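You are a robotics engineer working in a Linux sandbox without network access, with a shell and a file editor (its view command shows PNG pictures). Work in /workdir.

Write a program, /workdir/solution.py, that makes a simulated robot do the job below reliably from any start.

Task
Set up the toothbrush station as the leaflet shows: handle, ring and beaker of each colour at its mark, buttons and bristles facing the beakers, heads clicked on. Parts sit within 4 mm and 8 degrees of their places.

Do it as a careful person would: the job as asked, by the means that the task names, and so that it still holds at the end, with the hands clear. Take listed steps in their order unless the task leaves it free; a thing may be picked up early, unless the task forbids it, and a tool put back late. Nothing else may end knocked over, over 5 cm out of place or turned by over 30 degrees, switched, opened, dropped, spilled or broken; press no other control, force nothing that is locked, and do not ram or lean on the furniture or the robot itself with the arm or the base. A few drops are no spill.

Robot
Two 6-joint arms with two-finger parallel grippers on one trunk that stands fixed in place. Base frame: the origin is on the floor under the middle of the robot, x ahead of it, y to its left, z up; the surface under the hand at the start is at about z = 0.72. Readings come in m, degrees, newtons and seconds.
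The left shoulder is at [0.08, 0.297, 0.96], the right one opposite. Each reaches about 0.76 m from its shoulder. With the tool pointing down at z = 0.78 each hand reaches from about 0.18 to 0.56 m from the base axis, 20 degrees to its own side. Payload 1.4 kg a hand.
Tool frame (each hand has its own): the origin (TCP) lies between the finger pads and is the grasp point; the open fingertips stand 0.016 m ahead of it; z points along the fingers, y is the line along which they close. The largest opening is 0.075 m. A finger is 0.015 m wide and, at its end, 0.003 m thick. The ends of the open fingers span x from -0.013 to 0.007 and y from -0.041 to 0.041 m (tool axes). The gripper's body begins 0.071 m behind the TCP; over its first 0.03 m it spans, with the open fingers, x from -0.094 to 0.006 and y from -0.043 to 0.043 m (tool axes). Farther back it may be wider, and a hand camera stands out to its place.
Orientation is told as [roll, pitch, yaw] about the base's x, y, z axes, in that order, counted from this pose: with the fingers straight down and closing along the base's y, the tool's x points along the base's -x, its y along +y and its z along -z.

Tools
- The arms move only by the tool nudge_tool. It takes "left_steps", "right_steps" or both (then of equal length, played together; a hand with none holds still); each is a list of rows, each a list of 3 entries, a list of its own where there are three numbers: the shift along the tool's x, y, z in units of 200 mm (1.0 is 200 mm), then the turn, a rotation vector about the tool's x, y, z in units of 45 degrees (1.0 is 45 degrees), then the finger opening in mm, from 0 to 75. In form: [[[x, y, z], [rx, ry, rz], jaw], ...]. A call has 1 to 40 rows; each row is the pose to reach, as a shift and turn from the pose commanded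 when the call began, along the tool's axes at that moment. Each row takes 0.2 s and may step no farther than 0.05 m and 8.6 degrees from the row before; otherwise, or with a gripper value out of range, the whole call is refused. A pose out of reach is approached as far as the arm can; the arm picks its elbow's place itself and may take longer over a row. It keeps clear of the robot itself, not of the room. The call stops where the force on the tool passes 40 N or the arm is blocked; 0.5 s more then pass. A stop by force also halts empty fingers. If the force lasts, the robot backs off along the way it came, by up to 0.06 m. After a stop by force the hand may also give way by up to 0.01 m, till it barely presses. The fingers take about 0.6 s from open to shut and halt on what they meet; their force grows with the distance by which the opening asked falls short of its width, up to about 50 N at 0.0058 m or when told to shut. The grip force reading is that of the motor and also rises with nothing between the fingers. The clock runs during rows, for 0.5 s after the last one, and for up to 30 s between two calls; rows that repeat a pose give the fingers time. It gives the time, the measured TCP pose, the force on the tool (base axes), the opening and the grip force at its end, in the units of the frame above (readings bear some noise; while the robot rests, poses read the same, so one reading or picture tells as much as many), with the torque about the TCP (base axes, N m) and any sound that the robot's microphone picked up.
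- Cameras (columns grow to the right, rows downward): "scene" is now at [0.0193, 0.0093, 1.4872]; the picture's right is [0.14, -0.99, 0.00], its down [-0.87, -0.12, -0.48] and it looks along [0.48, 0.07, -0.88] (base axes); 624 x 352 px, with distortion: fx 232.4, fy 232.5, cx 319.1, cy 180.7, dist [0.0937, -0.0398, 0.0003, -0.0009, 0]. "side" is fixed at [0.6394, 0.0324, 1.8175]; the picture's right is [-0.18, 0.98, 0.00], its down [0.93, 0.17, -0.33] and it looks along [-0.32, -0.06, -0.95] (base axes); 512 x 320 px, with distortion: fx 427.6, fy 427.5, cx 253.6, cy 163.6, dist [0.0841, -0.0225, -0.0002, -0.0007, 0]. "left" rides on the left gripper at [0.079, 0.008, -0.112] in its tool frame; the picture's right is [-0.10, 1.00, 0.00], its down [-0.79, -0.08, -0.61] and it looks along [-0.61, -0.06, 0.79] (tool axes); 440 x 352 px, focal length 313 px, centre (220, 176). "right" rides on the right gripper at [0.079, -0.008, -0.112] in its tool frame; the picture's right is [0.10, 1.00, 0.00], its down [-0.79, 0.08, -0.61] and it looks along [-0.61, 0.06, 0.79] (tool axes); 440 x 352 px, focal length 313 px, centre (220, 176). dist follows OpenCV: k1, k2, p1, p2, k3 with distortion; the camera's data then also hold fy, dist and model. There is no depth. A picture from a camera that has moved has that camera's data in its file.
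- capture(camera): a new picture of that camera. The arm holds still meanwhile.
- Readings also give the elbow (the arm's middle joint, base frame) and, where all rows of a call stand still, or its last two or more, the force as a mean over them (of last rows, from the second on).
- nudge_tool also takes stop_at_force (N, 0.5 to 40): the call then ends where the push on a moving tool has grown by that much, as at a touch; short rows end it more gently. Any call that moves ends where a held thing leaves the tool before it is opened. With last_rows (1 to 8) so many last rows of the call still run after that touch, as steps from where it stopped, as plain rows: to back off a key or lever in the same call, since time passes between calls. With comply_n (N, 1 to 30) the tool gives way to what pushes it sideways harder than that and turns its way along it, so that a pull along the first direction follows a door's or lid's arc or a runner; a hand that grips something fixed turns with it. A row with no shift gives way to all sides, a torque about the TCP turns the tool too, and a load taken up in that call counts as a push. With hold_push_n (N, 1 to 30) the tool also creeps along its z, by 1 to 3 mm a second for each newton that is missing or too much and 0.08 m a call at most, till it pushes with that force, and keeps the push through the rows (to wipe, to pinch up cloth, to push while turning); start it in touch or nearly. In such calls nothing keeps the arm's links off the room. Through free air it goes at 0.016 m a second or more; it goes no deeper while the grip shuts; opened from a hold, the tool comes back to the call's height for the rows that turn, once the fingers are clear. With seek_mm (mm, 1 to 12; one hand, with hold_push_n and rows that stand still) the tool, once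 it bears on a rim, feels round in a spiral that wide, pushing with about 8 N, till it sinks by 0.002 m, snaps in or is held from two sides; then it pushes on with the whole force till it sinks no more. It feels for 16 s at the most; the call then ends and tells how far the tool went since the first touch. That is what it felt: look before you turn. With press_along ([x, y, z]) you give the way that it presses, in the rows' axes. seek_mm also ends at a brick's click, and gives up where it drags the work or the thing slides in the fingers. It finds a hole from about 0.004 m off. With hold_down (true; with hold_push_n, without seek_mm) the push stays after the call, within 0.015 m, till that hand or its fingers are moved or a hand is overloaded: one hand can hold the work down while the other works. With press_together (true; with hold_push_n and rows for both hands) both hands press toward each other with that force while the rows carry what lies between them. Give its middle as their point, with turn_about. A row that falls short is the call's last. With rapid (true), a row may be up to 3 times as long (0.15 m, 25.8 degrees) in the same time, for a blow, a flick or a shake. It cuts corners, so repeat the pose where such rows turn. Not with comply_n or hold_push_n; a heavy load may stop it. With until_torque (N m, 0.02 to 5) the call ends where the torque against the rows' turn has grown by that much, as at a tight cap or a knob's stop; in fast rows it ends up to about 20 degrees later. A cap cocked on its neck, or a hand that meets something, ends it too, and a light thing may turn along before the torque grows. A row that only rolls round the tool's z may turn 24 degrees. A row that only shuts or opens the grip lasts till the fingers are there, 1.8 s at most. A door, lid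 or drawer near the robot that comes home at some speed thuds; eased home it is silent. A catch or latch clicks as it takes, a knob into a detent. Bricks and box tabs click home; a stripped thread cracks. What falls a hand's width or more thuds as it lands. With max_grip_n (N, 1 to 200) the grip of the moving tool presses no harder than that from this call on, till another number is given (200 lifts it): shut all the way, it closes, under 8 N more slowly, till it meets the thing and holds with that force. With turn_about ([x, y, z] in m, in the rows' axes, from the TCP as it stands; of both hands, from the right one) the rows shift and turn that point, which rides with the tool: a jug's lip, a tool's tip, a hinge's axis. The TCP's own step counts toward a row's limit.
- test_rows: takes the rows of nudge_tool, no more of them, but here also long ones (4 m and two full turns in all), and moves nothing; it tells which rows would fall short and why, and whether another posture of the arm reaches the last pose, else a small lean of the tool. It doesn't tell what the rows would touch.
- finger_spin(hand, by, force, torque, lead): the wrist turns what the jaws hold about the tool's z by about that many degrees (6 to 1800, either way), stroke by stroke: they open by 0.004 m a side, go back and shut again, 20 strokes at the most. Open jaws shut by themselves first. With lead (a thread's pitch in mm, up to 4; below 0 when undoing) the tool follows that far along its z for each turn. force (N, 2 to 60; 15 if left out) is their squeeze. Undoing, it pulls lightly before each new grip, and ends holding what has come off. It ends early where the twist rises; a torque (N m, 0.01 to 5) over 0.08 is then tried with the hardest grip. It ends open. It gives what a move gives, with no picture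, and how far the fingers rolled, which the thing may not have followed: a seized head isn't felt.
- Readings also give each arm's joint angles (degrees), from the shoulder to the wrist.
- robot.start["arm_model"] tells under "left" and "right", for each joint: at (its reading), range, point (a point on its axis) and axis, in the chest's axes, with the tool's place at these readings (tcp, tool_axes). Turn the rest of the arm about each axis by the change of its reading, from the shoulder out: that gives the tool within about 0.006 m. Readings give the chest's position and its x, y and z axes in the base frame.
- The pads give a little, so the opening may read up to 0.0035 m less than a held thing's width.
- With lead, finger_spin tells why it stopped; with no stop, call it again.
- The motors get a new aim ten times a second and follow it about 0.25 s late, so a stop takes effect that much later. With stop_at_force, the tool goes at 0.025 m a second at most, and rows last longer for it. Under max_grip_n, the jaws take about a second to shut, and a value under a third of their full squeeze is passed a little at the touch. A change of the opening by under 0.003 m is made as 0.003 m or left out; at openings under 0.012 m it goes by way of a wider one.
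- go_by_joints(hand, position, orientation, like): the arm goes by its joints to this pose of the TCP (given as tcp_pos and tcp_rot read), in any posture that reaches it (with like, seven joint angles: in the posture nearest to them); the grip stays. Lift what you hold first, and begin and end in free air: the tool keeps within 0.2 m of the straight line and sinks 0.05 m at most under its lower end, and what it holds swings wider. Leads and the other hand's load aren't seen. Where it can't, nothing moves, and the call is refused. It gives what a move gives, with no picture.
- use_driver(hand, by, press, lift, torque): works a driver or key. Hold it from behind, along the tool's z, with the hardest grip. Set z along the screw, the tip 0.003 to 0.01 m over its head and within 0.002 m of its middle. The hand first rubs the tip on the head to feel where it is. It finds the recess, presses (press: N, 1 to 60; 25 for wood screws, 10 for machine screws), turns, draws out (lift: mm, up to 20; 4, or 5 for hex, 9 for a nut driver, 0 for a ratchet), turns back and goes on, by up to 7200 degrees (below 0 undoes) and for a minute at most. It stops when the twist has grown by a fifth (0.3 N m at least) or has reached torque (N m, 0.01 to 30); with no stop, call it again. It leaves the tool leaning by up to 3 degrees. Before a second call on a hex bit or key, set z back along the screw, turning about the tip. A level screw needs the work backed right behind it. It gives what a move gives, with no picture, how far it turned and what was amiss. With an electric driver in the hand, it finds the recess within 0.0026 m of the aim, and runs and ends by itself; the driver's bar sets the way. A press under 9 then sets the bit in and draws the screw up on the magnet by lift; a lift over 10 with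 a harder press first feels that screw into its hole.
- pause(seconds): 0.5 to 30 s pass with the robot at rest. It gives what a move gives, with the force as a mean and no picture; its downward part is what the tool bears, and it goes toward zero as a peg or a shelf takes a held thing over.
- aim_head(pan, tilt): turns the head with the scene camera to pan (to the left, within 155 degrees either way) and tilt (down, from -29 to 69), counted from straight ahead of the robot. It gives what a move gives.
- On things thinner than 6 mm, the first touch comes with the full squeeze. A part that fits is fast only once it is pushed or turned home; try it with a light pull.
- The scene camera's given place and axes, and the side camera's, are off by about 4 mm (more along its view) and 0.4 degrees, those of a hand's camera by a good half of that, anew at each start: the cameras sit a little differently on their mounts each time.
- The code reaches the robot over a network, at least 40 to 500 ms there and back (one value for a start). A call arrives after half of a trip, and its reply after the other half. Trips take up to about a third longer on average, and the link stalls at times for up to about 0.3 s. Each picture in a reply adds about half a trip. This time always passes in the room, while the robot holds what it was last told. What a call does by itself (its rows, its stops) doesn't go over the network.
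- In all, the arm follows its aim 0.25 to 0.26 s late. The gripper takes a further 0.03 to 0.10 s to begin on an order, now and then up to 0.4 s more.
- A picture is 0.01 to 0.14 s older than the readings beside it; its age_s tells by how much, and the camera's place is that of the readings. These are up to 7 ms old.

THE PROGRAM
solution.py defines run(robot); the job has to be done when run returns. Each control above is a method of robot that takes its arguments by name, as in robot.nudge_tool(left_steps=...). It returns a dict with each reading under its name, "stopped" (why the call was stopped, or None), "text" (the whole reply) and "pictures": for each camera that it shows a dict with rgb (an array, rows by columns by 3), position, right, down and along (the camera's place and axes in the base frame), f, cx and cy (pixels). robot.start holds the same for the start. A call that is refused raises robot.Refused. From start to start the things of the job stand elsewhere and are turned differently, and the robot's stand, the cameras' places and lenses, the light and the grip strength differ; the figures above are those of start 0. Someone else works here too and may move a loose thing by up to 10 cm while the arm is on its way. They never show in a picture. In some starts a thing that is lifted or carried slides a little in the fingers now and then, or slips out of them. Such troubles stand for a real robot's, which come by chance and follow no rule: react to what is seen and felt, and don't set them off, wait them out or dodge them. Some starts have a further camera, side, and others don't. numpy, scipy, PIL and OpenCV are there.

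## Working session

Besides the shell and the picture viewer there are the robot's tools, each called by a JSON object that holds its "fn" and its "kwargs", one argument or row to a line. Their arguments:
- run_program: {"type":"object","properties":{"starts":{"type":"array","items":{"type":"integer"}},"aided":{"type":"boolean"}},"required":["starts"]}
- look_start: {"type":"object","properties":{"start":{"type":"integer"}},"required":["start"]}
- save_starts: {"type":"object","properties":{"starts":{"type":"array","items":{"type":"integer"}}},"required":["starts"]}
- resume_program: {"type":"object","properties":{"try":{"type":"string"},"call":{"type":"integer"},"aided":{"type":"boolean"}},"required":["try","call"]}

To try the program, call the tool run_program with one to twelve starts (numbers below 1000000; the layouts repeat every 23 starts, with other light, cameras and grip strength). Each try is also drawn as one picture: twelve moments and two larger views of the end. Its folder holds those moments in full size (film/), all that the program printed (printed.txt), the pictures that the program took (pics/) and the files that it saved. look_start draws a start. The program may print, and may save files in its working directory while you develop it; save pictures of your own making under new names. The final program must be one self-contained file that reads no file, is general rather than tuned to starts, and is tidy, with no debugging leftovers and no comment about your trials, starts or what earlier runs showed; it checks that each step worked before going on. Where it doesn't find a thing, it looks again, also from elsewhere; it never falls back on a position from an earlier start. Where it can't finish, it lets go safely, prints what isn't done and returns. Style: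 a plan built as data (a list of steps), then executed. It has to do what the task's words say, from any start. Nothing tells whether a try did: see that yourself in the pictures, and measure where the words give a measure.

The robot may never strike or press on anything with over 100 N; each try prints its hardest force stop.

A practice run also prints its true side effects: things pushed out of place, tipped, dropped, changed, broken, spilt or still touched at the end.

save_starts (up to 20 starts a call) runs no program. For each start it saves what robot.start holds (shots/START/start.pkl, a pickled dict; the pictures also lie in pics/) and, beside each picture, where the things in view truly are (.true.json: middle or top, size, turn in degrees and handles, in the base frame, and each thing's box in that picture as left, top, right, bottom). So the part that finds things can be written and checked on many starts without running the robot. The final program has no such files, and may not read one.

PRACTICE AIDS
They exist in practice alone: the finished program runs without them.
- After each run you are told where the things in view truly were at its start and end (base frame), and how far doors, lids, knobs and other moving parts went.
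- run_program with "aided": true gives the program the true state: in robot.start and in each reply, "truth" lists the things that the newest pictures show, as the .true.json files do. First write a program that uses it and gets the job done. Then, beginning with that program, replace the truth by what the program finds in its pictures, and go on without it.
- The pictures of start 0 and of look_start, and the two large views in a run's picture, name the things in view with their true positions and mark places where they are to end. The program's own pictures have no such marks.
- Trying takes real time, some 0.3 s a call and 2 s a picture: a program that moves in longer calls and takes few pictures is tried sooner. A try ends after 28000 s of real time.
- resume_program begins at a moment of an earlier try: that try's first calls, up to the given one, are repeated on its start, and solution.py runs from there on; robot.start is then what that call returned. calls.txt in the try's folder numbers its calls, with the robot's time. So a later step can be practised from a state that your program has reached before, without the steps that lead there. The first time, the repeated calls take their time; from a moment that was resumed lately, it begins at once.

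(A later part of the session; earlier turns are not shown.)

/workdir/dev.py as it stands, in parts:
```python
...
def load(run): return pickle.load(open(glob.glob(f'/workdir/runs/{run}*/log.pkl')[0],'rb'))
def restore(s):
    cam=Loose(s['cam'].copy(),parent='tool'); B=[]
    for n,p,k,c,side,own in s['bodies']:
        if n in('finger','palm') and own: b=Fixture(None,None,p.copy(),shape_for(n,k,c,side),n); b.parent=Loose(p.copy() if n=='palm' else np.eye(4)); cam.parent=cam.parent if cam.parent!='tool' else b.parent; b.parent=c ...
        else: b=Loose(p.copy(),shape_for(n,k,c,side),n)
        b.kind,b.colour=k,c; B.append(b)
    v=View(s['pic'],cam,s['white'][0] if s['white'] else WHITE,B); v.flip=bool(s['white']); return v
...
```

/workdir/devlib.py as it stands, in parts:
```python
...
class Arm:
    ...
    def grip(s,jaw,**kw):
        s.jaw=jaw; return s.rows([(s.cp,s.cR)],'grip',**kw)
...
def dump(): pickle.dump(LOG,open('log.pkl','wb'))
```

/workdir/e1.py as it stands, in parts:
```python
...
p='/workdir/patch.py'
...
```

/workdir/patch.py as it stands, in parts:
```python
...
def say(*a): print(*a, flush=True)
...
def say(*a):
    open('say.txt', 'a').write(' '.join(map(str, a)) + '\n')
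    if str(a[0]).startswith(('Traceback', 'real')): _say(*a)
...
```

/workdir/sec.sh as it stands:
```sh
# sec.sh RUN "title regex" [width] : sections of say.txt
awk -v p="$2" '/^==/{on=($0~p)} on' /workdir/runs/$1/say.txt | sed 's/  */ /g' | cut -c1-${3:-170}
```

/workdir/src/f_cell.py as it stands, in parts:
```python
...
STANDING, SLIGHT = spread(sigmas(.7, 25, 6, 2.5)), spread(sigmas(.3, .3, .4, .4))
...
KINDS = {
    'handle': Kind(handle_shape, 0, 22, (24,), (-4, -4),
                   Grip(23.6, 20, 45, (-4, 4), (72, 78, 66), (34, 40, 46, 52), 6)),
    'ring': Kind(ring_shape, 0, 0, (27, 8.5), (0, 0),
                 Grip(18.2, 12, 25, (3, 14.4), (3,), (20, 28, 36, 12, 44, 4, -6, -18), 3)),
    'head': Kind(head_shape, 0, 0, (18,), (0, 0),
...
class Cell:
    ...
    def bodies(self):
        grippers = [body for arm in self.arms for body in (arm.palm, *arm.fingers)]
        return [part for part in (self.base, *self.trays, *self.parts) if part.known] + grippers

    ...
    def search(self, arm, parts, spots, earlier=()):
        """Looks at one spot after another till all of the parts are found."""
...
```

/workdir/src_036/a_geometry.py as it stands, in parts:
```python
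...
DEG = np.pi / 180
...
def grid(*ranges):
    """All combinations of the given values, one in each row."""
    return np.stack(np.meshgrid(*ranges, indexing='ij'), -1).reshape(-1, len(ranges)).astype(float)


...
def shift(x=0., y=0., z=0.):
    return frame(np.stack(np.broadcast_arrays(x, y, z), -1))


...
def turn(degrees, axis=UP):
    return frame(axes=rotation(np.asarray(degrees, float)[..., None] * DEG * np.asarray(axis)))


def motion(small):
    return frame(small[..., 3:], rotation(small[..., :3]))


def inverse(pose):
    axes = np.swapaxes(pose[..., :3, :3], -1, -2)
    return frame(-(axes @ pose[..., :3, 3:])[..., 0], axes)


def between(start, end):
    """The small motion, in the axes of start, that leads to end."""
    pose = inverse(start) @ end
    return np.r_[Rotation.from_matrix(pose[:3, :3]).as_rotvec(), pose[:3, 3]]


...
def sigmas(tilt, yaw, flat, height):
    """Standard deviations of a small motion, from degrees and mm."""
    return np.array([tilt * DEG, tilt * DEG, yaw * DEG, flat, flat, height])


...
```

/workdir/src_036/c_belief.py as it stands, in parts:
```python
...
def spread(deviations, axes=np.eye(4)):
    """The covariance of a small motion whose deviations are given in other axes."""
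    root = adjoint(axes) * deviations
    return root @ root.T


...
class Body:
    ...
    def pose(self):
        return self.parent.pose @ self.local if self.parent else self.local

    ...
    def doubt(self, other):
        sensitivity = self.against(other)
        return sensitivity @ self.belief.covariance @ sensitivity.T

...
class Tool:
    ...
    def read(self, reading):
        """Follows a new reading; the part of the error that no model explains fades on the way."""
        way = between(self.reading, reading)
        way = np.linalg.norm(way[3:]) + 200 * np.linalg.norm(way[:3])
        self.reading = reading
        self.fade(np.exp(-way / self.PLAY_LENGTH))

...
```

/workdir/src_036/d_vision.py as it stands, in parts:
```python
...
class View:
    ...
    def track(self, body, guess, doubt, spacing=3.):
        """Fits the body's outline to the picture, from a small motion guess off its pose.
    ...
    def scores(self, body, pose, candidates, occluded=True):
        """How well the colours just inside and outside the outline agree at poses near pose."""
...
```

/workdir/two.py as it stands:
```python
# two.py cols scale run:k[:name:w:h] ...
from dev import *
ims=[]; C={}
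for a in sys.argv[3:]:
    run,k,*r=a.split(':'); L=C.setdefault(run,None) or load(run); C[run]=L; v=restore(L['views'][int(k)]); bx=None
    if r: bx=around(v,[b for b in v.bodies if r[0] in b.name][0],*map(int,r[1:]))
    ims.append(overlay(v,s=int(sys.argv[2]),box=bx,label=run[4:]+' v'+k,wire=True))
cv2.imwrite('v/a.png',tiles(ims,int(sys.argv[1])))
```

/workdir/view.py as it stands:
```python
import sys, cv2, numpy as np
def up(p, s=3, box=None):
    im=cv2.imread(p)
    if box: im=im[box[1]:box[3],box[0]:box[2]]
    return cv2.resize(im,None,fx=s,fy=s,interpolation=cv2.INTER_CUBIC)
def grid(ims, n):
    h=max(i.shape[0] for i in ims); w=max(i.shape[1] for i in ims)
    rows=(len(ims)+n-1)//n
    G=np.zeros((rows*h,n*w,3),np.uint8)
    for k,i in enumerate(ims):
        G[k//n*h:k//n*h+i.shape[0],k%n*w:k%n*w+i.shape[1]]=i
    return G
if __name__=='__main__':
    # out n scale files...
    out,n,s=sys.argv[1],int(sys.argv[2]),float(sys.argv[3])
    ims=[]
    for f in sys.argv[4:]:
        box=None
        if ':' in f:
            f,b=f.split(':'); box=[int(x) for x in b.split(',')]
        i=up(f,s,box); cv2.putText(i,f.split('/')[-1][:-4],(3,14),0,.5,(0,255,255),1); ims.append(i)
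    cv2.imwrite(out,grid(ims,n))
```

```bash
cd /workdir && cat src/b_shapes.py | sed -n 60,187p
```

```text
def box(xs, ys, zs):
    return grid(xs, ys, zs)


def bevelled(levels):
    """Corner points of a bar with cut corners, from (height, half width, half depth, cut)."""
    return np.array([(sx * (a - dx), sy * (b - dy), z) for z, a, b, cut in levels
                     for sx, sy in grid((-1, 1), (-1, 1)) for dx, dy in ((cut, 0), (0, cut))])


BRUSH_COLOURS = ('blue', 'pink', 'green', 'yellow')
MARK_X = dict(zip(BRUSH_COLOURS, (-111., -37., 37., 111.)), mint=-74., sand=0., orange=74.)
POCKET_Y, RECESS_Y, BLOCK_FRONT = 40., -28., 18.
BASE_HALF = np.array([148., 62.])
PLATE_TOP, BLOCK_TOP, SEAT_Z = 16., 34., 10.
SHOULDER_Z, COLLAR_TOP, SHAFT_TOP = 115.5, 124.5, 143.
RING_HEIGHT = 8.
TRAY_HALF, TRAY_FLOOR, LIP_TOP, LIP_WIDTH, RACK_TOP = (131., 146.), 5., 10.3, 2.5, 27.
RACK_Y, RACK_HALF, FREE_ROW = (90., 98.), (116., 105.), -56.


def base_shape():
    xs = (-BASE_HALF[0], BASE_HALF[0])
    solids = [Solid('white', box(xs, (-BASE_HALF[1], BASE_HALF[1]), (2.5, PLATE_TOP))),
              Solid('white', box(xs, (BLOCK_FRONT, BASE_HALF[1]), (PLATE_TOP, BLOCK_TOP)))]
    film = (BLOCK_TOP - .1, BLOCK_TOP + .05)
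    for colour, x in MARK_X.items():
        if colour not in BRUSH_COLOURS:
            solids.append(Solid('hole', lathe([(z, 13.5) for z in film], x, POCKET_Y)))
            continue
        recess = Solid('hole', lathe([(PLATE_TOP - .1, 25), (PLATE_TOP + .05, 25)], x, RECESS_Y))
        solids += [recess,
                   Solid(colour, lathe([(SEAT_Z, 20), (SEAT_Z + .1, 20)], x, RECESS_Y), recess),
                   Solid(colour, box((x - 12, x + 12), (20.3, 27.3), film)),
                   Solid('hole', box((x - 12.35, x + 12.35), (POCKET_Y - 10.3, POCKET_Y + 10.3), film))]
    return Shape(solids)


def tray_shape(hand):
    """The left tray (0) has a rack, a row of pegs and a row of studs; the right one a rack."""
    (x, y), lip = TRAY_HALF, (0, LIP_TOP)
    solids = [Solid('tray', box((LIP_WIDTH - x, x - LIP_WIDTH), (LIP_WIDTH - y, y - LIP_WIDTH),
                                (0, 1))),
              Solid('tray', box((-RACK_HALF[hand], RACK_HALF[hand]),
                                (RACK_Y[hand] - 20, RACK_Y[hand] + 20), (TRAY_FLOOR, RACK_TOP)))]
    for side in (-1, 1):
        solids += [Solid('tray', box((side * x, side * (x - LIP_WIDTH)), (3 - y, y - 3), lip)),
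                   Solid('tray', box((3 - x, x - 3), (side * y, side * (y - LIP_WIDTH)), lip))]
    for across in (-93, -31, 31, 93) if hand == 0 else ():
        solids += [Solid(None, lathe([(TRAY_FLOOR, r), (TRAY_FLOOR + h, r)], across, along)[::4])
                   for along, r, h in ((-90, 4, 4), (-5, 1.6, 14))]
    return Shape(solids, grain=2.)


def handle_shape(colour):
    button = lathe([(9.5, 5.5), (10.7, 5.5)])[:, [0, 2, 1]] * [1, -1, 1] + [0, 0, 83.6]
    return Shape([Solid(colour, bevelled([(0, 10.8, 8.6, 4.4), (1.5, 11.9, 9.7, 5),
                                          (SHOULDER_Z - 2, 11.9, 9.7, 5), (SHOULDER_Z, 10.5, 8.3, 4.5)])),
                  Solid('white', button),
                  Solid('white', lathe([(SHOULDER_Z, 5.4), (COLLAR_TOP, 5.4)])),
                  Solid(None, lathe([(COLLAR_TOP, 2.2), (SHAFT_TOP, 2.2)]))])


def ring_shape(colour):
    return Shape([Solid(colour, lathe([(0, 8.9), (.6, 9.5), (7.4, 9.5), (RING_HEIGHT, 8.9)]))])


def head_shape(_):
    neck, brush = 35.5, 47.5
    return Shape([Solid('white', lathe([(0, 6.85), (.6, 7.25), (6, 7.3), (14, 7.05), (24, 5.4), (neck, 3.2)])),
                  Solid('white', lathe([(neck, 3.2), (brush, 2.75)])),
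                  Solid('white', np.r_[box((-5, 5), (-2, 2), (brush + 1, 69)), box((-4, 4), (-2, 2), (brush, 70))]),
                  Solid('white', box((-4.4, 4.4), (-11.7, -2), (49.5, 68)))])


def dispenser_shape(colour):
    return Shape([Solid('white', lathe([(0, 13), (32, 13)])),
                  Solid(colour, lathe([(32, 12.7), (83.5, 12.7)])),
                  Solid('white', lathe([(83.5, 13), (87.8, 13), (89.8, 10.9)])),
                  Solid('white', lathe([(89.8, 10.9), (106, 10.9), (108, 8.9)]))])


def timer_shape(_):
    return Shape([Solid('cork', lathe([(0, 13), (5.7, 13)])),
                  Solid('sand', lathe([(7.7, 6.8), (14, 8.45), (26, 7.9), (33.5, 2)])),
                  Solid('cork', lathe([(76.3, 13), (81, 13), (82, 12)]))])


def beaker_shape(colour):
    return Shape([Solid(colour, lathe([(0, 22.6), (1, 23.6), (77, 27.3), (78, 26.3)]))])


FINGERTIP = np.array([6.2, 0., 14.4])


def finger_shape(side):
    """A finger in the tool's axes, with its pad at y = 0."""
    tip = [(6.2, 0, 14.4), (6.3, 3.2, 14.4), (-5, 0, 14.6), (-5.25, 1.9, 14.6)]
    kink = [(6.6, .2, -7.5), (4.9, 7.6, -7.5), (-23.8, .3, -7.5), (-25.9, 4.5, -7.5)]
    knee = [(6.8, 3.9, -45), (5.4, 22.4, -45), (-55.9, 2.45, -45), (-56.2, 23.2, -45)]
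    root = [(6.6, 24, -53), *box((-72, 9), (4, 24), (-66,))]
    return Shape([Solid(colour, np.array(points) * [1, side, 1]) for colour, points in
                  (('dark', tip + kink), ('dark', kink + knee), (None, knee + root))])


def camera_mount(side):
    along, right = unit(np.array([-.6088, -.060 * side, .791])), np.array([-.098 * side, .9952, 0])
    down = unit(np.cross(along, right))
    return frame((79.5, 7.8 * side, -112), np.c_[np.cross(down, along), down, along])


def palm_shape(side):
    """The gripper's body, its motor, the camera and its stalk, in the tool's axes."""
    camera = carry(camera_mount(side), box((-15, 15), (-15, 15), (-28, -.5)))
    stalk = np.r_[box((70, 85), (-12, 12), (-145, -125)), box((-15,), (-12, 12), (-150, -130))]
    return Shape([Solid(None, box((-94, 7), (-48, 48), (-101, -67))),
                  Solid(None, lathe([(-200, 34), (-101, 34)], -44)),
                  Solid(None, camera), Solid(None, stalk)])


def trunk_solids():
    """The robot's own cross beam, mast and shoulder posts, with the margin that it keeps."""
    return [Solid(None, box((-50, 160), (-440, 440), (780, 864))),
            *(Solid(None, lathe([(800, 68), (top, 68)], x, y))
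              for x, y, top in ((60, 300, 1045), (60, -300, 1045), (0, 0, 1500)))]
```

```bash
cd /workdir && cat > t64.py <<'EOF'
from dev import *
import collections, re
def fit(view,b,doubt):
    distance=np.linalg.norm(b.pose[:3,3]-view.camera.pose[:3,3])
    wide=np.sqrt(np.trace(doubt[3:,3:]))*view.focal/distance>2.5
    f=view.track(b,view.search(b,doubt) if wide else np.zeros(6),doubt,3.)
    f.surprise=f.small@np.linalg.solve(doubt,f.small); return f
def held(v,s):
    own=[b for b,r in zip(v.bodies,s['bodies']) if r[5] and r[2] in KINDS]
    return own[0] if own else None
if __name__=='__main__':
  rows=[]
  for run in sys.argv[1:]:
    L=load(run)
    for k,s in enumerate(L['views']):
        if not s['white'] or not any(r[5] and r[2] in KINDS for r in s['bodies']): continue
        v=restore(s); b=held(v,s)
        if b.kind=='ring': continue
        tool=[r[1] for r in s['bodies'] if r[0]=='palm' and r[5]][0]; v.camera.parent.pose=tool
        local=inverse(tool)@b.pose; home=b.pose.copy()
        lee=spread(sigmas(0,0,0,4))+spread(np.array([.3*DEG,6*DEG,.3*DEG,2,.1,2]),inverse(local))+SLIGHT
        t=time.time(); f0=fit(v,b,SLIGHT*2); out=[]
        for d in range(-36,49,12):
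            b.pose=home@shift(z=-d); f=fit(v,b,lee); p=b.pose@motion(f.small)
            out.append((d,f.count,f.share,f.surprise,between(home,p),v.scores(b,p,p[None])[0]))
        rows.append((run,k,b.kind,b.colour,f0.count,f0.share,out,time.time()-t))
  pickle.dump(rows,open(f'/tmp/t64_{sys.argv[1]}.pkl','wb'))
EOF
(time python3 t64.py 042_start428 042_start400 042_start403 042_start414 042_start420 042_start429) 2>&1 | grep real & (python3 t64.py 042_start415 042_start404 042_start416 042_start424 042_start432 042_start409); wait
cat > t65.py <<'EOF'
import pickle,glob,numpy as np,collections
rows=sum((pickle.load(open(f,'rb')) for f in glob.glob('/tmp/t64_*.pkl')),[])
print(len(rows),'mean t',np.mean([r[-1] for r in rows]))
for kind in ('handle','head','dispenser','timer','beaker'):
    R=[r for r in rows if r[2]==kind]
    q=lambda x:np.round(np.quantile(x,[0,.05,.25,.5,.9,1]),2)
    print(kind,len(R),'nominal',q([r[5] for r in R]),'count',q([r[4] for r in R]))
    far=[max([o[2] for o in r[6] if np.linalg.norm(o[4][3:])>6 and o[1]>.5*r[4]],default=0) for r in R]
    print('   best far',q(far),'gain',q([f-r[5] for f,r in zip(far,R)]))
    for f,r in zip(far,R):
        if f-r[5]>.0: print('     ',r[0],r[1],r[3],r[4],round(r[5],2),' '.join(f'{o[4][5]:.0f}:n{o[1]}/{o[2]:.2f}/{o[5]:.2f}' for o in r[6] if o[2]>r[5]))
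EOF
python3 t65.py | cut -c1-200
```

```text
real	1m46.243s
581 mean t 0.35328633937080633
handle 144 nominal [0.31 0.71 0.82 0.88 0.96 0.98] count [144.   152.15 163.   171.   186.   202.  ]
   best far [0.51 0.59 0.66 0.7  0.79 0.98] gain [-0.36 -0.31 -0.23 -0.16 -0.05  0.61]
      042_start404 39 green 163 0.71 -19:n145/0.76/0.05 -29:n141/0.75/0.21 -26:n142/0.75/0.14
      042_start404 46 yellow 157 0.67 6:n181/0.67/0.19 1:n171/0.74/0.25 0:n155/0.68/0.29 2:n168/0.68/0.18 -11:n139/0.68/0.30
      042_start432 52 yellow 171 0.85 0:n173/0.87/0.18 -1:n157/0.86/0.18 -10:n135/0.86/0.16
      042_start409 25 blue 177 0.86 0:n175/0.87/0.28 -2:n167/0.91/0.19 -6:n158/0.87/0.24
      042_start409 55 yellow 182 0.79 0:n184/0.82/0.18 -1:n167/0.88/0.19 -3:n164/0.87/0.22
      042_start428 18 blue 189 0.52 1:n184/0.53/-0.01 -30:n152/0.58/0.28 -32:n151/0.60/0.35 -40:n161/0.98/0.13 -41:n160/0.91/0.10
      042_start428 20 blue 185 0.31 30:n203/0.32/-0.34 20:n209/0.34/-0.20 7:n191/0.55/0.05 -2:n178/0.62/0.10 -37:n157/0.72/0.42 -33:n173/0.92/0.65 -34:n167/0.74/0.65 -38:n163/0.73/0.42
      042_start428 31 pink 172 0.74 -3:n177/0.93/0.32 -3:n177/0.92/0.32 -5:n169/0.86/0.32 -7:n158/0.85/0.26
      042_start428 33 pink 178 0.73 -3:n182/0.91/0.26 -3:n182/0.93/0.27 -14:n159/0.78/0.17 -20:n157/0.75/0.17
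head 143 nominal [0.65 0.71 0.77 0.84 0.92 0.96] count [38.  42.1 46.  48.  51.  54. ]
   best far [0.32 0.37 0.45 0.56 0.76 0.92] gain [-0.59 -0.5  -0.39 -0.27 -0.05  0.13]
      042_start404 117 pink 48 0.8 16:n34/0.91/0.14
      042_start428 150 pink 48 0.74 18:n19/0.78/-0.22 -16:n67/0.78/0.01
      042_start428 169 yellow 51 0.82 16:n31/0.85/0.08
      042_start428 171 yellow 51 0.76 17:n30/0.89/0.10
      042_start414 120 pink 45 0.72 -8:n52/0.76/-0.21
dispenser 96 nominal [0.75 0.79 0.9  0.92 0.96 1.  ] count [136.   138.75 143.   147.   170.   177.  ]
   best far [0.51 0.55 0.62 0.67 0.89 0.98] gain [-0.44 -0.4  -0.31 -0.25 -0.01  0.11]
      042_start415 170 orange 147 0.88 -1:n148/0.93/0.48 -1:n141/0.93/0.51 -1:n141/0.91/0.51
      042_start424 145 mint 148 0.94 1:n170/0.98/0.14 1:n169/0.98/0.17
      042_start424 160 orange 145 0.9 1:n162/0.94/0.44
      042_start424 163 orange 145 0.92 1:n146/0.94/0.50
      042_start432 181 orange 143 0.91 0:n143/0.92/0.29 1:n152/0.93/0.33
      042_start428 185 mint 164 0.83 -1:n182/0.94/0.33 -22:n92/0.84/-0.07
      042_start429 149 mint 167 0.8 -0:n168/0.84/0.51 -1:n173/0.87/0.45 -1:n176/0.89/0.44
      042_start429 151 mint 166 0.79 -1:n175/0.86/0.46 -1:n176/0.86/0.46 -1:n175/0.85/0.47
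timer 48 nominal [0.78 0.8  0.82 0.85 0.9  0.91] count [ 92.    96.35 110.75 115.5  119.3  123.  ]
   best far [0.   0.   0.33 0.63 0.78 0.8 ] gain [-0.88 -0.86 -0.55 -0.24 -0.08 -0.01]
beaker 150 nominal [0.   0.02 0.63 0.69 0.8  0.86] count [128. 142. 152. 166. 180. 190.]
   best far [0.06 0.11 0.41 0.45 0.62 0.98] gain [-0.54 -0.42 -0.34 -0.25  0.05  0.72]
      042_start415 194 blue 185 0.34 -2:n186/0.39/-0.14 -23:n148/0.89/0.49 -23:n149/0.83/0.55 -23:n147/0.85/0.57 -23:n149/0.81/0.61 -42:n124/0.49/0.54
      042_start415 196 blue 139 0.17 16:n151/0.20/-0.26 7:n139/0.27/-0.30 5:n139/0.24/-0.30 -13:n155/0.42/-0.53 -24:n135/0.61/-0.16 -25:n134/0.59/-0.17 -41:n108/0.45/-0.21
      042_start415 198 blue 142 0.26 -1:n147/0.37/-0.19 -6:n147/0.33/-0.18 -23:n116/0.81/-0.16 -23:n117/0.98/-0.07 -24:n116/0.86/-0.00 -38:n98/0.69/0.12
      042_start415 240 pink 149 0.52 1:n150/0.66/0.43 0:n148/0.61/0.45 -1:n146/0.54/0.49 -2:n148/0.55/0.49 -27:n86/0.56/0.46 -34:n86/0.52/0.32
      042_start416 193 blue 128 0.37 9:n140/0.43/-0.30 2:n115/0.45/-0.17 -1:n126/0.46/-0.04 2:n127/0.57/-0.20 -8:n133/0.40/-0.13
      042_start432 231 green 149 0.54 -1:n146/0.61/-0.09 -1:n147/0.60/-0.04 -7:n110/0.66/-0.11 -17:n101/0.58/-0.24 -38:n87/0.63/-0.42
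      042_start409 221 pink 152 0.53 1:n153/0.66/0.26 1:n152/0.65/0.27 1:n152/0.65/0.29 -0:n150/0.59/0.32 -35:n86/0.57/0.01
      042_start409 241 yellow 155 0.62 0:n155/0.62/-0.00 -0:n152/0.65/0.00 -28:n93/0.62/0.02 -39:n80/0.66/-0.06
      042_start428 229 blue 172 0.02 13:n154/0.11/-0.13 12:n148/0.09/-0.07 13:n150/0.11/-0.14 3:n152/0.10/0.11 1:n158/0.07/0.24 -8:n164/0.04/0.02
      042_start428 232 blue 174 0.01 13:n150/0.08/-0.17 21:n165/0.02/-0.38 14:n152/0.07/-0.15 8:n139/0.05/-0.06 2:n157/0.06/0.21 -15:n165/0.04/-0.06
      042_start428 234 blue 163 0.0 14:n147/0.08/-0.14 15:n154/0.08/-0.16 10:n140/0.01/-0.04 1:n149/0.04/0.12 -9:n174/0.02/0.06 -11:n138/0.04/0.03
      042_start428 241 blue 177 0.02 12:n153/0.08/-0.12 15:n162/0.09/-0.18 15:n158/0.08/-0.16 2:n150/0.08/0.10 1:n154/0.06/0.21 -8:n162/0.03/-0.00
      042_start428 244 blue 174 0.02 16:n150/0.11/-0.14 15:n163/0.10/-0.19 14:n156/0.11/-0.11 2:n153/0.08/0.10 1:n157/0.08/0.23 -7:n162/0.02/-0.01
      042_start428 246 blue 166 0.02 14:n156/0.06/-0.15 13:n151/0.05/-0.12 6:n158/0.03/0.00 -2:n139/0.06/0.17 -7:n179/0.04/0.08
      042_start428 249 blue 165 0.02 13:n151/0.11/-0.17 20:n164/0.04/-0.35 12:n149/0.11/-0.10 8:n144/0.06/-0.04 -0:n151/0.07/0.23
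      042_start428 252 blue 167 0.02 12:n154/0.09/-0.08 14:n162/0.12/-0.13 13:n153/0.08/-0.09 8:n150/0.09/0.00 -3:n161/0.04/0.09 -26:n144/0.07/-0.14
      042_start428 254 blue 171 0.02 15:n161/0.07/-0.12 13:n152/0.07/-0.13 9:n153/0.03/0.00 -2:n135/0.06/0.16 -6:n145/0.03/0.07
      042_start403 213 green 168 0.56 -6:n126/0.56/0.07 -6:n124/0.56/0.09 -7:n121/0.59/0.13 -27:n98/0.61/-0.03 -37:n82/0.66/-0.04
      042_start414 190 blue 172 0.65 -0:n169/0.66/-0.29 1:n173/0.66/-0.25 -1:n170/0.70/-0.29 -16:n113/0.66/-0.41
      042_start414 210 green 168 0.61 -1:n165/0.61/-0.25 -27:n105/0.62/-0.40 -35:n86/0.63/-0.48
      042_start414 220 yellow 152 0.65 -1:n155/0.68/-0.08 -38:n84/0.67/-0.02
      042_start420 213 green 170 0.56 -0:n167/0.61/0.11 -23:n115/0.61/0.09 -34:n91/0.63/-0.21
      042_start420 223 yellow 181 0.56 -20:n110/0.56/0.16 -38:n89/0.64/0.01
      042_start429 207 green 163 0.58 -27:n94/0.60/-0.08 -34:n88/0.59/-0.08
```

```bash
cd /workdir && cat > t66.py <<'EOF'
from t64 import *
rows=[]
for run in sys.argv[1:]:
    L=load(run)
    for k,s in enumerate(L['views']):
        if not s['white']: continue
        B=s['bodies']; hit=None
        for own in (True,False):
            tool=[r[1] for r in B if r[0]=='palm' and r[5]==own][0]
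            fs=[r[1] for r in B if r[0]=='finger' and r[5]==own]; w=np.linalg.norm((fs[0]-fs[1])[:3,3])
            for i,r in enumerate(B):
                if r[2] in KINDS and r[2]!='ring' and abs(w-KINDS[r[2]].grip.width)<3.5:
                    p=(inverse(r[1])@tool)[:3,3]
                    if np.linalg.norm(p[:2])<14 and abs(p[2]-KINDS[r[2]].grip.heights[0])<25: hit=i,own,tool
        if not hit: continue
        i,own,tool=hit; v=restore(s); b=v.bodies[i]
        v.camera.parent.pose=[r[1] for r in B if r[0]=='palm' and r[5]][0]
        local=inverse(tool)@b.pose; home=b.pose.copy()
        f0=fit(v,b,SLIGHT*2); out=[]
        if f0.share<.8 and f0.count>=12:
          for d,a in grid((0,12,24,36,48),(0,-14,14,-28,28)):
            l=turn(a,(0,1,0))@local@shift(z=-d); b.pose=tool@l
            lee=spread(sigmas(0,0,0,4))+spread(np.array([.3*DEG,6*DEG,.3*DEG,2,.1,2]),inverse(l))+SLIGHT*(1 if own else 4)
            f=fit(v,b,lee); p=b.pose@motion(f.small)
            out.append((d,a,f.count,f.share,f.surprise,between(home,p),v.scores(b,p,p[None])[0]))
        rows.append((run,k,b.kind,b.colour,own,f0.count,f0.share,out))
pickle.dump(rows,open(f'/tmp/t66_{sys.argv[1]}.pkl','wb'))
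EOF
A=$(ls runs | grep -E '^(042|037)_' | awk 'NR%2'); B=$(ls runs | grep -E '^(042|037)_' | awk 'NR%2==0')
python3 t66.py $A & python3 t66.py $B; wait
cat > t67.py <<'EOF'
import pickle,glob,numpy as np,collections
rows=sum((pickle.load(open(f,'rb')) for f in glob.glob('/tmp/t66_*.pkl')),[])
print(len(rows),sum(bool(r[-1]) for r in rows))
for r in rows:
    if not r[-1]: continue
    m0=max([r[5]*r[6]]+[o[2]*o[3] for o in r[-1] if o[:2]==(0,0) and o[3]>.75 and o[4]<20])
    c=[o for o in r[-1] if o[3]>.65 and o[4]<20]
    if not c: continue
    o=max(c,key=lambda o:o[2]*o[3]); far=np.linalg.norm(o[5][3:])>6 or np.linalg.norm(o[5][:3])>.1
    if o[2]*o[3]>1.15*m0 and far: print(r[0][:3],r[0][9:],r[1],r[3],r[2],'own' if r[4] else 'opp',f'n{r[5]} {r[6]:.2f} -> n{o[2]} {o[3]:.2f} x{o[2]*o[3]/max(m0,1):.2f} sc{o[6]:.2f} dz{o[5][5]:.0f} rot{np.degrees(np.linalg.norm(o[5][:3])):.0f}')
EOF
python3 t67.py | cut -c1-200 | head -90
```

```text
2314 693
037 303 122 pink head own n44 0.77 -> n46 0.89 x1.20 sc-0.13 dz-1 rot6
037 303 146 yellow head own n53 0.70 -> n83 0.71 x1.59 sc-0.21 dz-18 rot15
037 306 134 pink head opp n13 0.31 -> n12 0.67 x2.00 sc0.49 dz2 rot9
037 317 168 pink head opp n14 0.71 -> n13 1.00 x1.30 sc0.11 dz-0 rot8
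037 317 169 pink head own n50 0.76 -> n85 0.68 x1.53 sc-0.08 dz-7 rot37
037 317 175 green head own n45 0.76 -> n50 0.83 x1.23 sc-0.05 dz0 rot15
037 317 189 yellow head own n48 0.76 -> n62 0.69 x1.16 sc0.11 dz-19 rot5
037 320 27 pink handle own n181 0.57 -> n170 0.74 x1.22 sc0.51 dz-14 rot1
037 320 37 green handle own n168 0.67 -> n159 0.84 x1.19 sc0.32 dz-11 rot1
037 320 39 green handle own n189 0.73 -> n188 0.94 x1.28 sc0.07 dz-9 rot3
042 415 134 green head own n46 0.77 -> n60 0.89 x1.32 sc-0.30 dz-1 rot13
042 415 194 blue beaker own n185 0.34 -> n150 0.84 x2.03 sc0.58 dz-23 rot5
042 415 195 blue beaker opp n20 0.40 -> n22 0.91 x2.52 sc-0.09 dz-23 rot3
042 415 197 blue beaker opp n71 0.34 -> n78 0.88 x2.89 sc-0.40 dz-22 rot3
042 415 198 blue beaker own n142 0.26 -> n117 0.97 x3.08 sc-0.07 dz-23 rot1
042 415 199 blue beaker opp n72 0.24 -> n80 0.74 x3.48 sc-0.61 dz-21 rot6
042 415 202 blue beaker opp n42 0.21 -> n45 0.84 x4.22 sc-0.65 dz-1 rot5
042 420 112 blue head opp n12 0.75 -> n16 0.67 x1.19 sc0.28 dz-1 rot31
042 428 18 blue handle own n189 0.52 -> n164 0.93 x1.55 sc0.10 dz-41 rot0
042 428 20 blue handle own n185 0.31 -> n175 0.95 x2.89 sc0.63 dz-30 rot25
042 428 21 blue handle opp n60 0.07 -> n95 0.89 x21.25 sc0.27 dz-18 rot36
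042 428 22 blue handle opp n62 0.05 -> n100 0.90 x30.00 sc0.31 dz-16 rot38
042 428 23 blue handle opp n60 0.03 -> n98 0.90 x44.00 sc0.34 dz-15 rot39
042 428 150 pink head own n48 0.74 -> n77 0.73 x1.58 sc-0.10 dz-13 rot17
042 428 171 yellow head own n51 0.76 -> n72 0.67 x1.25 sc-0.29 dz-16 rot2
042 428 223 blue beaker opp n60 0.07 -> n65 0.66 x10.75 sc0.06 dz9 rot22
042 432 121 blue head own n50 0.76 -> n64 0.75 x1.26 sc-0.07 dz-15 rot11
042 432 131 blue head own n46 0.73 -> n86 0.66 x1.69 sc-0.16 dz-10 rot37
037 302 47 yellow handle opp n14 0.71 -> n16 0.75 x1.20 sc0.38 dz-36 rot0
037 302 116 pink head own n48 0.75 -> n63 0.69 x1.22 sc-0.41 dz-0 rot24
037 304 113 blue head own n45 0.77 -> n61 0.70 x1.23 sc-0.09 dz-18 rot8
037 316 34 pink handle opp n21 0.57 -> n27 0.81 x1.83 sc0.62 dz3 rot6
037 316 56 yellow handle own n174 0.67 -> n167 0.95 x1.20 sc0.09 dz-8 rot4
037 316 156 mint dispenser opp n100 0.24 -> n103 0.71 x3.07 sc0.31 dz0 rot2
037 319 189 blue beaker own n157 0.30 -> n168 0.65 x2.34 sc-0.37 dz12 rot0
042 404 106 blue head own n48 0.71 -> n46 0.87 x1.18 sc-0.23 dz-3 rot19
042 404 117 pink head own n48 0.80 -> n71 0.69 x1.27 sc-0.25 dz3 rot36
042 404 129 green head own n50 0.76 -> n88 0.70 x1.62 sc-0.29 dz-9 rot37
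042 414 109 blue head opp n12 0.75 -> n37 0.70 x2.14 sc-0.10 dz-36 rot6
042 414 110 blue head own n48 0.76 -> n74 0.66 x1.33 sc0.08 dz-24 rot0
042 414 120 pink head own n45 0.72 -> n105 0.67 x1.77 sc-0.13 dz-10 rot41
042 416 115 blue head opp n18 0.61 -> n17 0.76 x1.18 sc-0.06 dz0 rot27
042 416 126 pink head own n38 0.73 -> n71 0.66 x1.70 sc0.27 dz-11 rot29
042 416 132 green head own n41 0.76 -> n48 0.77 x1.19 sc-0.01 dz1 rot19
042 416 134 green head own n43 0.69 -> n57 0.68 x1.31 sc-0.28 dz1 rot28
042 416 166 orange dispenser opp n25 0.32 -> n29 0.69 x2.50 sc0.07 dz-1 rot5
042 424 146 mint dispenser opp n41 0.74 -> n46 0.78 x1.18 sc0.19 dz1 rot5
```

```bash
cd /workdir && rm -f v/a.png && python3 two.py 6 1 037_start320:25:pink\ handle:110:170 037_start320:27:pink\ handle:110:170 037_start320:37:green\ handle:110:170 037_start320:39:green\ handle:110:170 037_start316:56:yellow\ handle:110:170 037_start319:189:blue\ beaker:110:170; sh sec.sh 037_start320 "(pink|green) handle" 150 | grep -v vantage | head -40
```

```text
== set in the pink handle 0 165s
 #74 v24 L: base n213 0.80 x1 d1.2; left tray n140 0.99 x0 d0.4
 grasp 72 34 90.0 0.0
 #76 v25 L: pink handle n154 0.94 x3 d3.5
 #79 v26 L: pink handle n146 0.95 x0 d0.5
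 miss [ 0.3 -0.1 0.5] width 23.5 23.6
 lifted lag 7.3
 #84 v27 L: pink handle n167 0.60 x14/n151 0.79 x14 d17.0
 #86 v28 R: base n585 1.00 x0 d0.4; blue handle n73 0.90 x0 d0.4
 #88 v29 L: base n384 0.98 x1 d1.2; blue handle n140 0.88 x0 d0.3; pink handle n172 0.59 x2/n165 0.93 x11 d15.8
 #89 v30 R: base n569 1.00 x0 d0.2; blue handle n73 0.88 x0 d0.2; pink handle n74 0.85 x2 d0.3
 #92 v31 L: base n306 1.00 x1 d0.8; blue handle n162 0.75 x1 d0.4; pink handle n169 0.91 x0 d0.2
 #94 v32 R: base n543 1.00 x0 d0.1; blue handle n30 0.73 x0 d0.1; pink handle n72 0.96 x0 d0.2
 above [ 2.4 1.9 28.4] rot [ 4.2 -4.2 -0.1]
 peck [0. 0.] -> [-0.6 -1.6 20.3] [-3.6 3.1 -1.2]
 push 2 [-0. -0.6 0.1] [-0. -0.1 0. ] [-1.5 1.7 0.3]
 #104 v33 R: base n533 1.00 x0 d0.2; blue handle n28 0.89 x0 d0.2; pink handle n87 0.91 x1 d1.3
 left [ 0.8 0.3 -0.1] rot [ 0.1 -0.2 0.7]
== set in the green handle 0 246s
 #106 v34 L: base n214 0.78 x1 d1.2; left tray n144 0.98 x0 d0.2
 grasp 72 34 90.0 0.0
 #108 v35 L: green handle n153 0.96 x1 d1.4
 #111 v36 L: green handle n147 0.96 x2 d1.0
 miss [ 0.4 -0.3 0.1] width 23.5 23.6
 lifted lag 7.7
 #115 v37 L: green handle n158 0.66 x11/n144 0.79 x10 d14.3
 #117 v38 R: base n512 0.94 x0 d0.5; blue handle n38 0.84 x0 d0.1; pink handle n73 0.90 x0 d0.1; green handle MISS n14 0.29 x1/n16 0.94 x1 d7.5
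 #119 v39 L: base n367 0.96 x3 d1.5; blue handle n22 1.00 x0 d0.2; pink handle n138 0.94 x1 d0.4; green handle n176 0.70 x2/n142 0.55 x13 d27.2
 #120 v40 R: base n482 0.93 x0 d0.2; blue handle n38 0.82 x1 d0.5; pink handle n73 0.90 x0 d0.1; green handle n64 0.36 x2/n65 1.00 x5 d10.1
 #123 v41 L: base n357 1.00 x2 d1.1; pink handle n169 0.90 x1 d0.4; green handle n174 0.92 x2 d0.7
 #125 v42 R: base n478 0.94 x0 d0.2; blue handle MISS n31 0.52 x0/n31 0.55 x0 d0.1; pink handle n28 1.00 x1 d0.2; green handle n67 0.99 x0 d0.3
 above [ 1.2 1.4 28.1] rot [ 4.1 -4. 0.2]
 peck [0. 0.] -> [-1.5 -0.7 18. ] [-0.7 1.2 -1. ]
 push 2 [-1.1 -0.2 -0.3] [-0.1 0.1 0.1] [-1.2 1.5 1. ]
 #132 v43 R: base n470 0.94 x0 d0.2; blue handle n28 0.68 x1/n25 0.60 x1 d0.3; pink handle n27 1.00 x0 d0.2; green handle n83 0.92 x1 d1.1
 left [0.7 0.2 0.2] rot [-0. -0.2 0.2]
```

View /workdir/v/a.png

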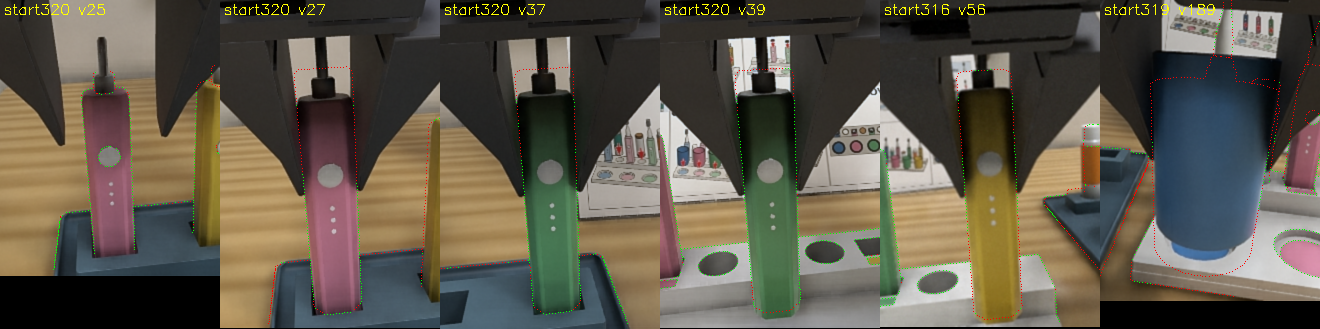

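```bash
cd /workdir && cat > t68.py <<'EOF'
import pickle,glob,numpy as np
for f in sorted(glob.glob('runs/0[234]*/log.pkl')):
    if int(f[5:8]) not in (23,27,28,37,42): continue
    C=pickle.load(open(f,'rb'))['calls']
    for h in ('left','right'):
        prev=None
        for n,k,a,r,cmd in C:
            w,ff=r[h+'_width']*1e3,r[h+'_finger_force']
            if prev and ff>8 and prev[1]>8 and prev[0]>4 and abs(w-prev[0])>.7 and 'max_grip_n' not in a and prev[0]<60: print(f[5:-8],n,h,round(prev[0],1),'->',round(w,1),end=' | ')
            prev=w,ff
EOF
python3 t68.py | fold -w 220 | head -20; sh sec.sh 037_start319 "blue beaker" 150 | grep -v vantage | head -30
```

```text
023_start25 838 right 51.6 -> 50.8 | 023_start25 909 right 50.8 -> 49.9 | 023_start25 1618 right 53.9 -> 53.1 | 023_start29 257 left 21.1 -> 17.0 | 023_start37 422 right 22.4 -> 21.5 | 023_start38 448 right 23.5 -> 22.4 
| 023_start40 249 left 18.2 -> 17.0 | 023_start40 494 right 23.4 -> 20.5 | 023_start42 185 left 18.0 -> 16.7 | 023_start42 213 left 18.0 -> 0.0 | 027_start0 387 left 13.4 -> 12.6 | 027_start18 760 right 52.4 -> 51.6 | 02
7_start20 597 right 23.0 -> 19.8 | 027_start20 714 right 52.5 -> 51.8 | 027_start9 506 right 23.3 -> 20.7 | 028_start116 536 right 21.8 -> 21.0 | 028_start116 693 right 51.7 -> 51.0 | 028_start117 591 right 23.4 -> 21.4 
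| 028_start117 761 right 52.6 -> 51.8 | 028_start125 479 right 23.1 -> 21.7 | 028_start130 510 right 22.4 -> 21.6 | 028_start130 529 right 22.8 -> 20.8 | 028_start132 612 right 25.1 -> 23.9 | 028_start134 286 left 17.8 -
> 0.0 | 028_start134 384 left 17.6 -> 0.0 | 028_start134 453 left 18.0 -> 0.0 | 028_start134 576 left 17.8 -> 0.0 | 028_start134 963 right 22.3 -> 21.5 | 037_start302 546 right 22.1 -> 21.3 | 037_start302 704 right 52.8 
-> 52.0 | 037_start304 545 right 23.4 -> 22.2 | 037_start306 644 right 22.7 -> 21.4 | 037_start307 318 left 17.7 -> 16.8 | 037_start307 541 right 23.4 -> 21.9 | 037_start308 39 left 43.9 -> 0.0 | 037_start315 476 right 2
3.0 -> 21.0 | 037_start315 603 right 51.7 -> 51.0 | 037_start316 580 right 24.6 -> 26.7 | 037_start316 581 right 26.7 -> 24.8 | 037_start319 239 left 18.3 -> 19.1 | 037_start319 536 right 22.6 -> 21.8 | 037_start319 629 
right 50.7 -> 49.1 | 042_start404 300 left 18.0 -> 16.7 | 042_start415 383 left 13.9 -> 12.7 | 042_start415 572 right 22.8 -> 21.1 | 042_start416 550 right 23.0 -> 21.0 | 042_start428 683 right 52.5 -> 51.5 | 042_start42
8 685 right 51.5 -> 50.5 | 042_start432 639 right 22.7 -> 21.6 | == set in the blue beaker 0 1478s
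 #615 v184 R: base n176 0.80 x0 d0.6; right tray n201 1.00 x1 d0.5
 grasp 58 40 111.7983020552519 -20.0
 #617 v185 R: blue beaker n102 0.61 x3/n101 0.63 x1 d1.8
 #620 v186 R: blue beaker n164 0.61 x1/n164 0.66 x2 d1.8
 miss [-0.4 -0.3 0.1] width 50.7 52.3
 lifted lag 4.0
 #626 v187 R: blue beaker n151 0.71 x2 d2.0
 #628 v188 L: base n292 0.68 x2/n292 0.67 x2 d1.9; blue handle n40 0.97 x0 d0.3; pink handle n32 0.97 x0 d0.2; green handle n44 0.80 x0 d0.3; yellow h
 #631 v189 R: base n279 0.85 x1 d1.0; pink handle n41 0.90 x0 d0.1; green handle n77 0.97 x0 d0.3; blue beaker MISS n146 0.30 x3/n153 0.70 x8 d12.3
 #632 v190 L: base n225 0.67 x0/n225 0.67 x0 d0.3; blue handle n39 1.00 x1 d0.4; pink handle n32 0.97 x0 d0.2; green handle n44 0.80 x0 d0.1; yellow h
 #635 v191 R: base n328 0.94 x1 d0.7; blue handle n31 0.97 x0 d0.2; pink handle n41 0.98 x0 d0.1; blue beaker n135 0.64 x1/n114 0.31 x18 d17.5
 #637 v192 L: base MISS n185 0.51 x0/n184 0.51 x0 d0.5; blue handle n39 0.72 x0 d0.2; pink handle n19 0.89 x0 d0.1; blue beaker n65 0.74 x1 d0.4
 above [-0.6 -0. 12.8] rot [ -0. 0.3 -19.8]
 peck [0. 0.] -> [-0.4 0.9 1. ] [ 0.5 -0.2 1. ]
 push 2 [-0.6 0.4 0.4] [ 0.3 0.3 -19.8] [-0.2 -0.3 1.9]
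 #647 v193 L: base MISS n165 0.42 x0/n165 0.43 x0 d0.3; blue handle n40 0.65 x0/n40 0.65 x0 d0.2; pink handle n19 0.74 x0 d0.1; green handle n28 0.89 
 left [-1.1 1. 0.3] rot [ -0.1 0.2 -20. ]
```

```bash
cd /workdir && cat > t69.py <<'EOF'
import glob,re,collections
tot=collections.Counter()
for f in sorted(glob.glob('runs/0[34][72]_*/say.txt')+glob.glob('runs/028*/say.txt')):
    L=open(f).read().split('\n'); name=None; looks=[]; pre=[]; lifted=False
    for l in L:
        m=re.match(r'== set in the (.*?) \d',l)
        if m: name=m.group(1); looks=[]; pre=[]; lifted=False; done=False
        if not name: continue
        if 'lifted' in l: looks=[]; lifted=True
        if re.match(r' #\d+ v',l):
            m=re.search(name+r'( MISS)? (n[^;]*)',l); looks.append((l.split()[2][0],None if not m else not m.group(1),m.group(2) if m else ''))
        if l.strip().startswith('above') and lifted and not done:
            done=True; v=[x[1] for x in looks[-4:]]; tot['appr',name.split()[1]]+=1
            if True not in v and False in v: print('UNCONF',f[5:-8],name,[x[2].split(' d')[0] for x in looks[-4:]])
        if l.strip().startswith(('push','press')): looks=[]
        if l.strip().startswith('left ['):
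            v=[x[1] for x in looks]; tot[name.split()[1],tuple(v)]+=1
            if True not in v and False in v and name.split()[1] not in('head','ring'): print('GONE',f[5:-8],name,[x[2] for x in looks])
for k in sorted(tot,key=str): print(k,tot[k],end='; ')
EOF
python3 t69.py | cut -c1-1500
```

```text
GONE 028_start132 sand timer ['n17 0.00 x0/n17 0.00 x0 d0.0', 'n51 0.18 x13/n49 0.24 x13 d6.8']
UNCONF 042_start415 blue beaker ['n141 0.41 x17/n166 0.37 x15', 'n72 0.55 x3/n72 0.54 x0', 'n139 0.37 x10/n154 0.36 x4', 'n71 0.41 x5/n71 0.44 x2']
GONE 042_start428 blue handle ['n83 0.16 x10/n83 0.19 x6 d5.0', 'n132 0.31 x5/n120 0.26 x13 d4.6']
('appr', 'beaker') 131; ('appr', 'dispenser') 67; ('appr', 'handle') 136; ('appr', 'head') 128; ('appr', 'ring') 131; ('appr', 'timer') 33; ('beaker', (True,)) 129; ('dispenser', (False, True)) 1; ('dispenser', (None, True)) 1; ('dispenser', (True,)) 65; ('handle', (False, False)) 1; ('handle', (False, True)) 6; ('handle', (None, True)) 1; ('handle', (True,)) 128; ('head', (False, False)) 2; ('head', (False, True)) 2; ('head', (None, False)) 3; ('head', (None, True)) 6; ('head', (True,)) 118; ('ring', (False, True)) 1; ('ring', (None, None)) 8; ('ring', (None, True)) 120; ('ring', (True,)) 2; ('timer', (False, False)) 1; ('timer', (None, True)) 1; ('timer', (True,)) 32; 
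```

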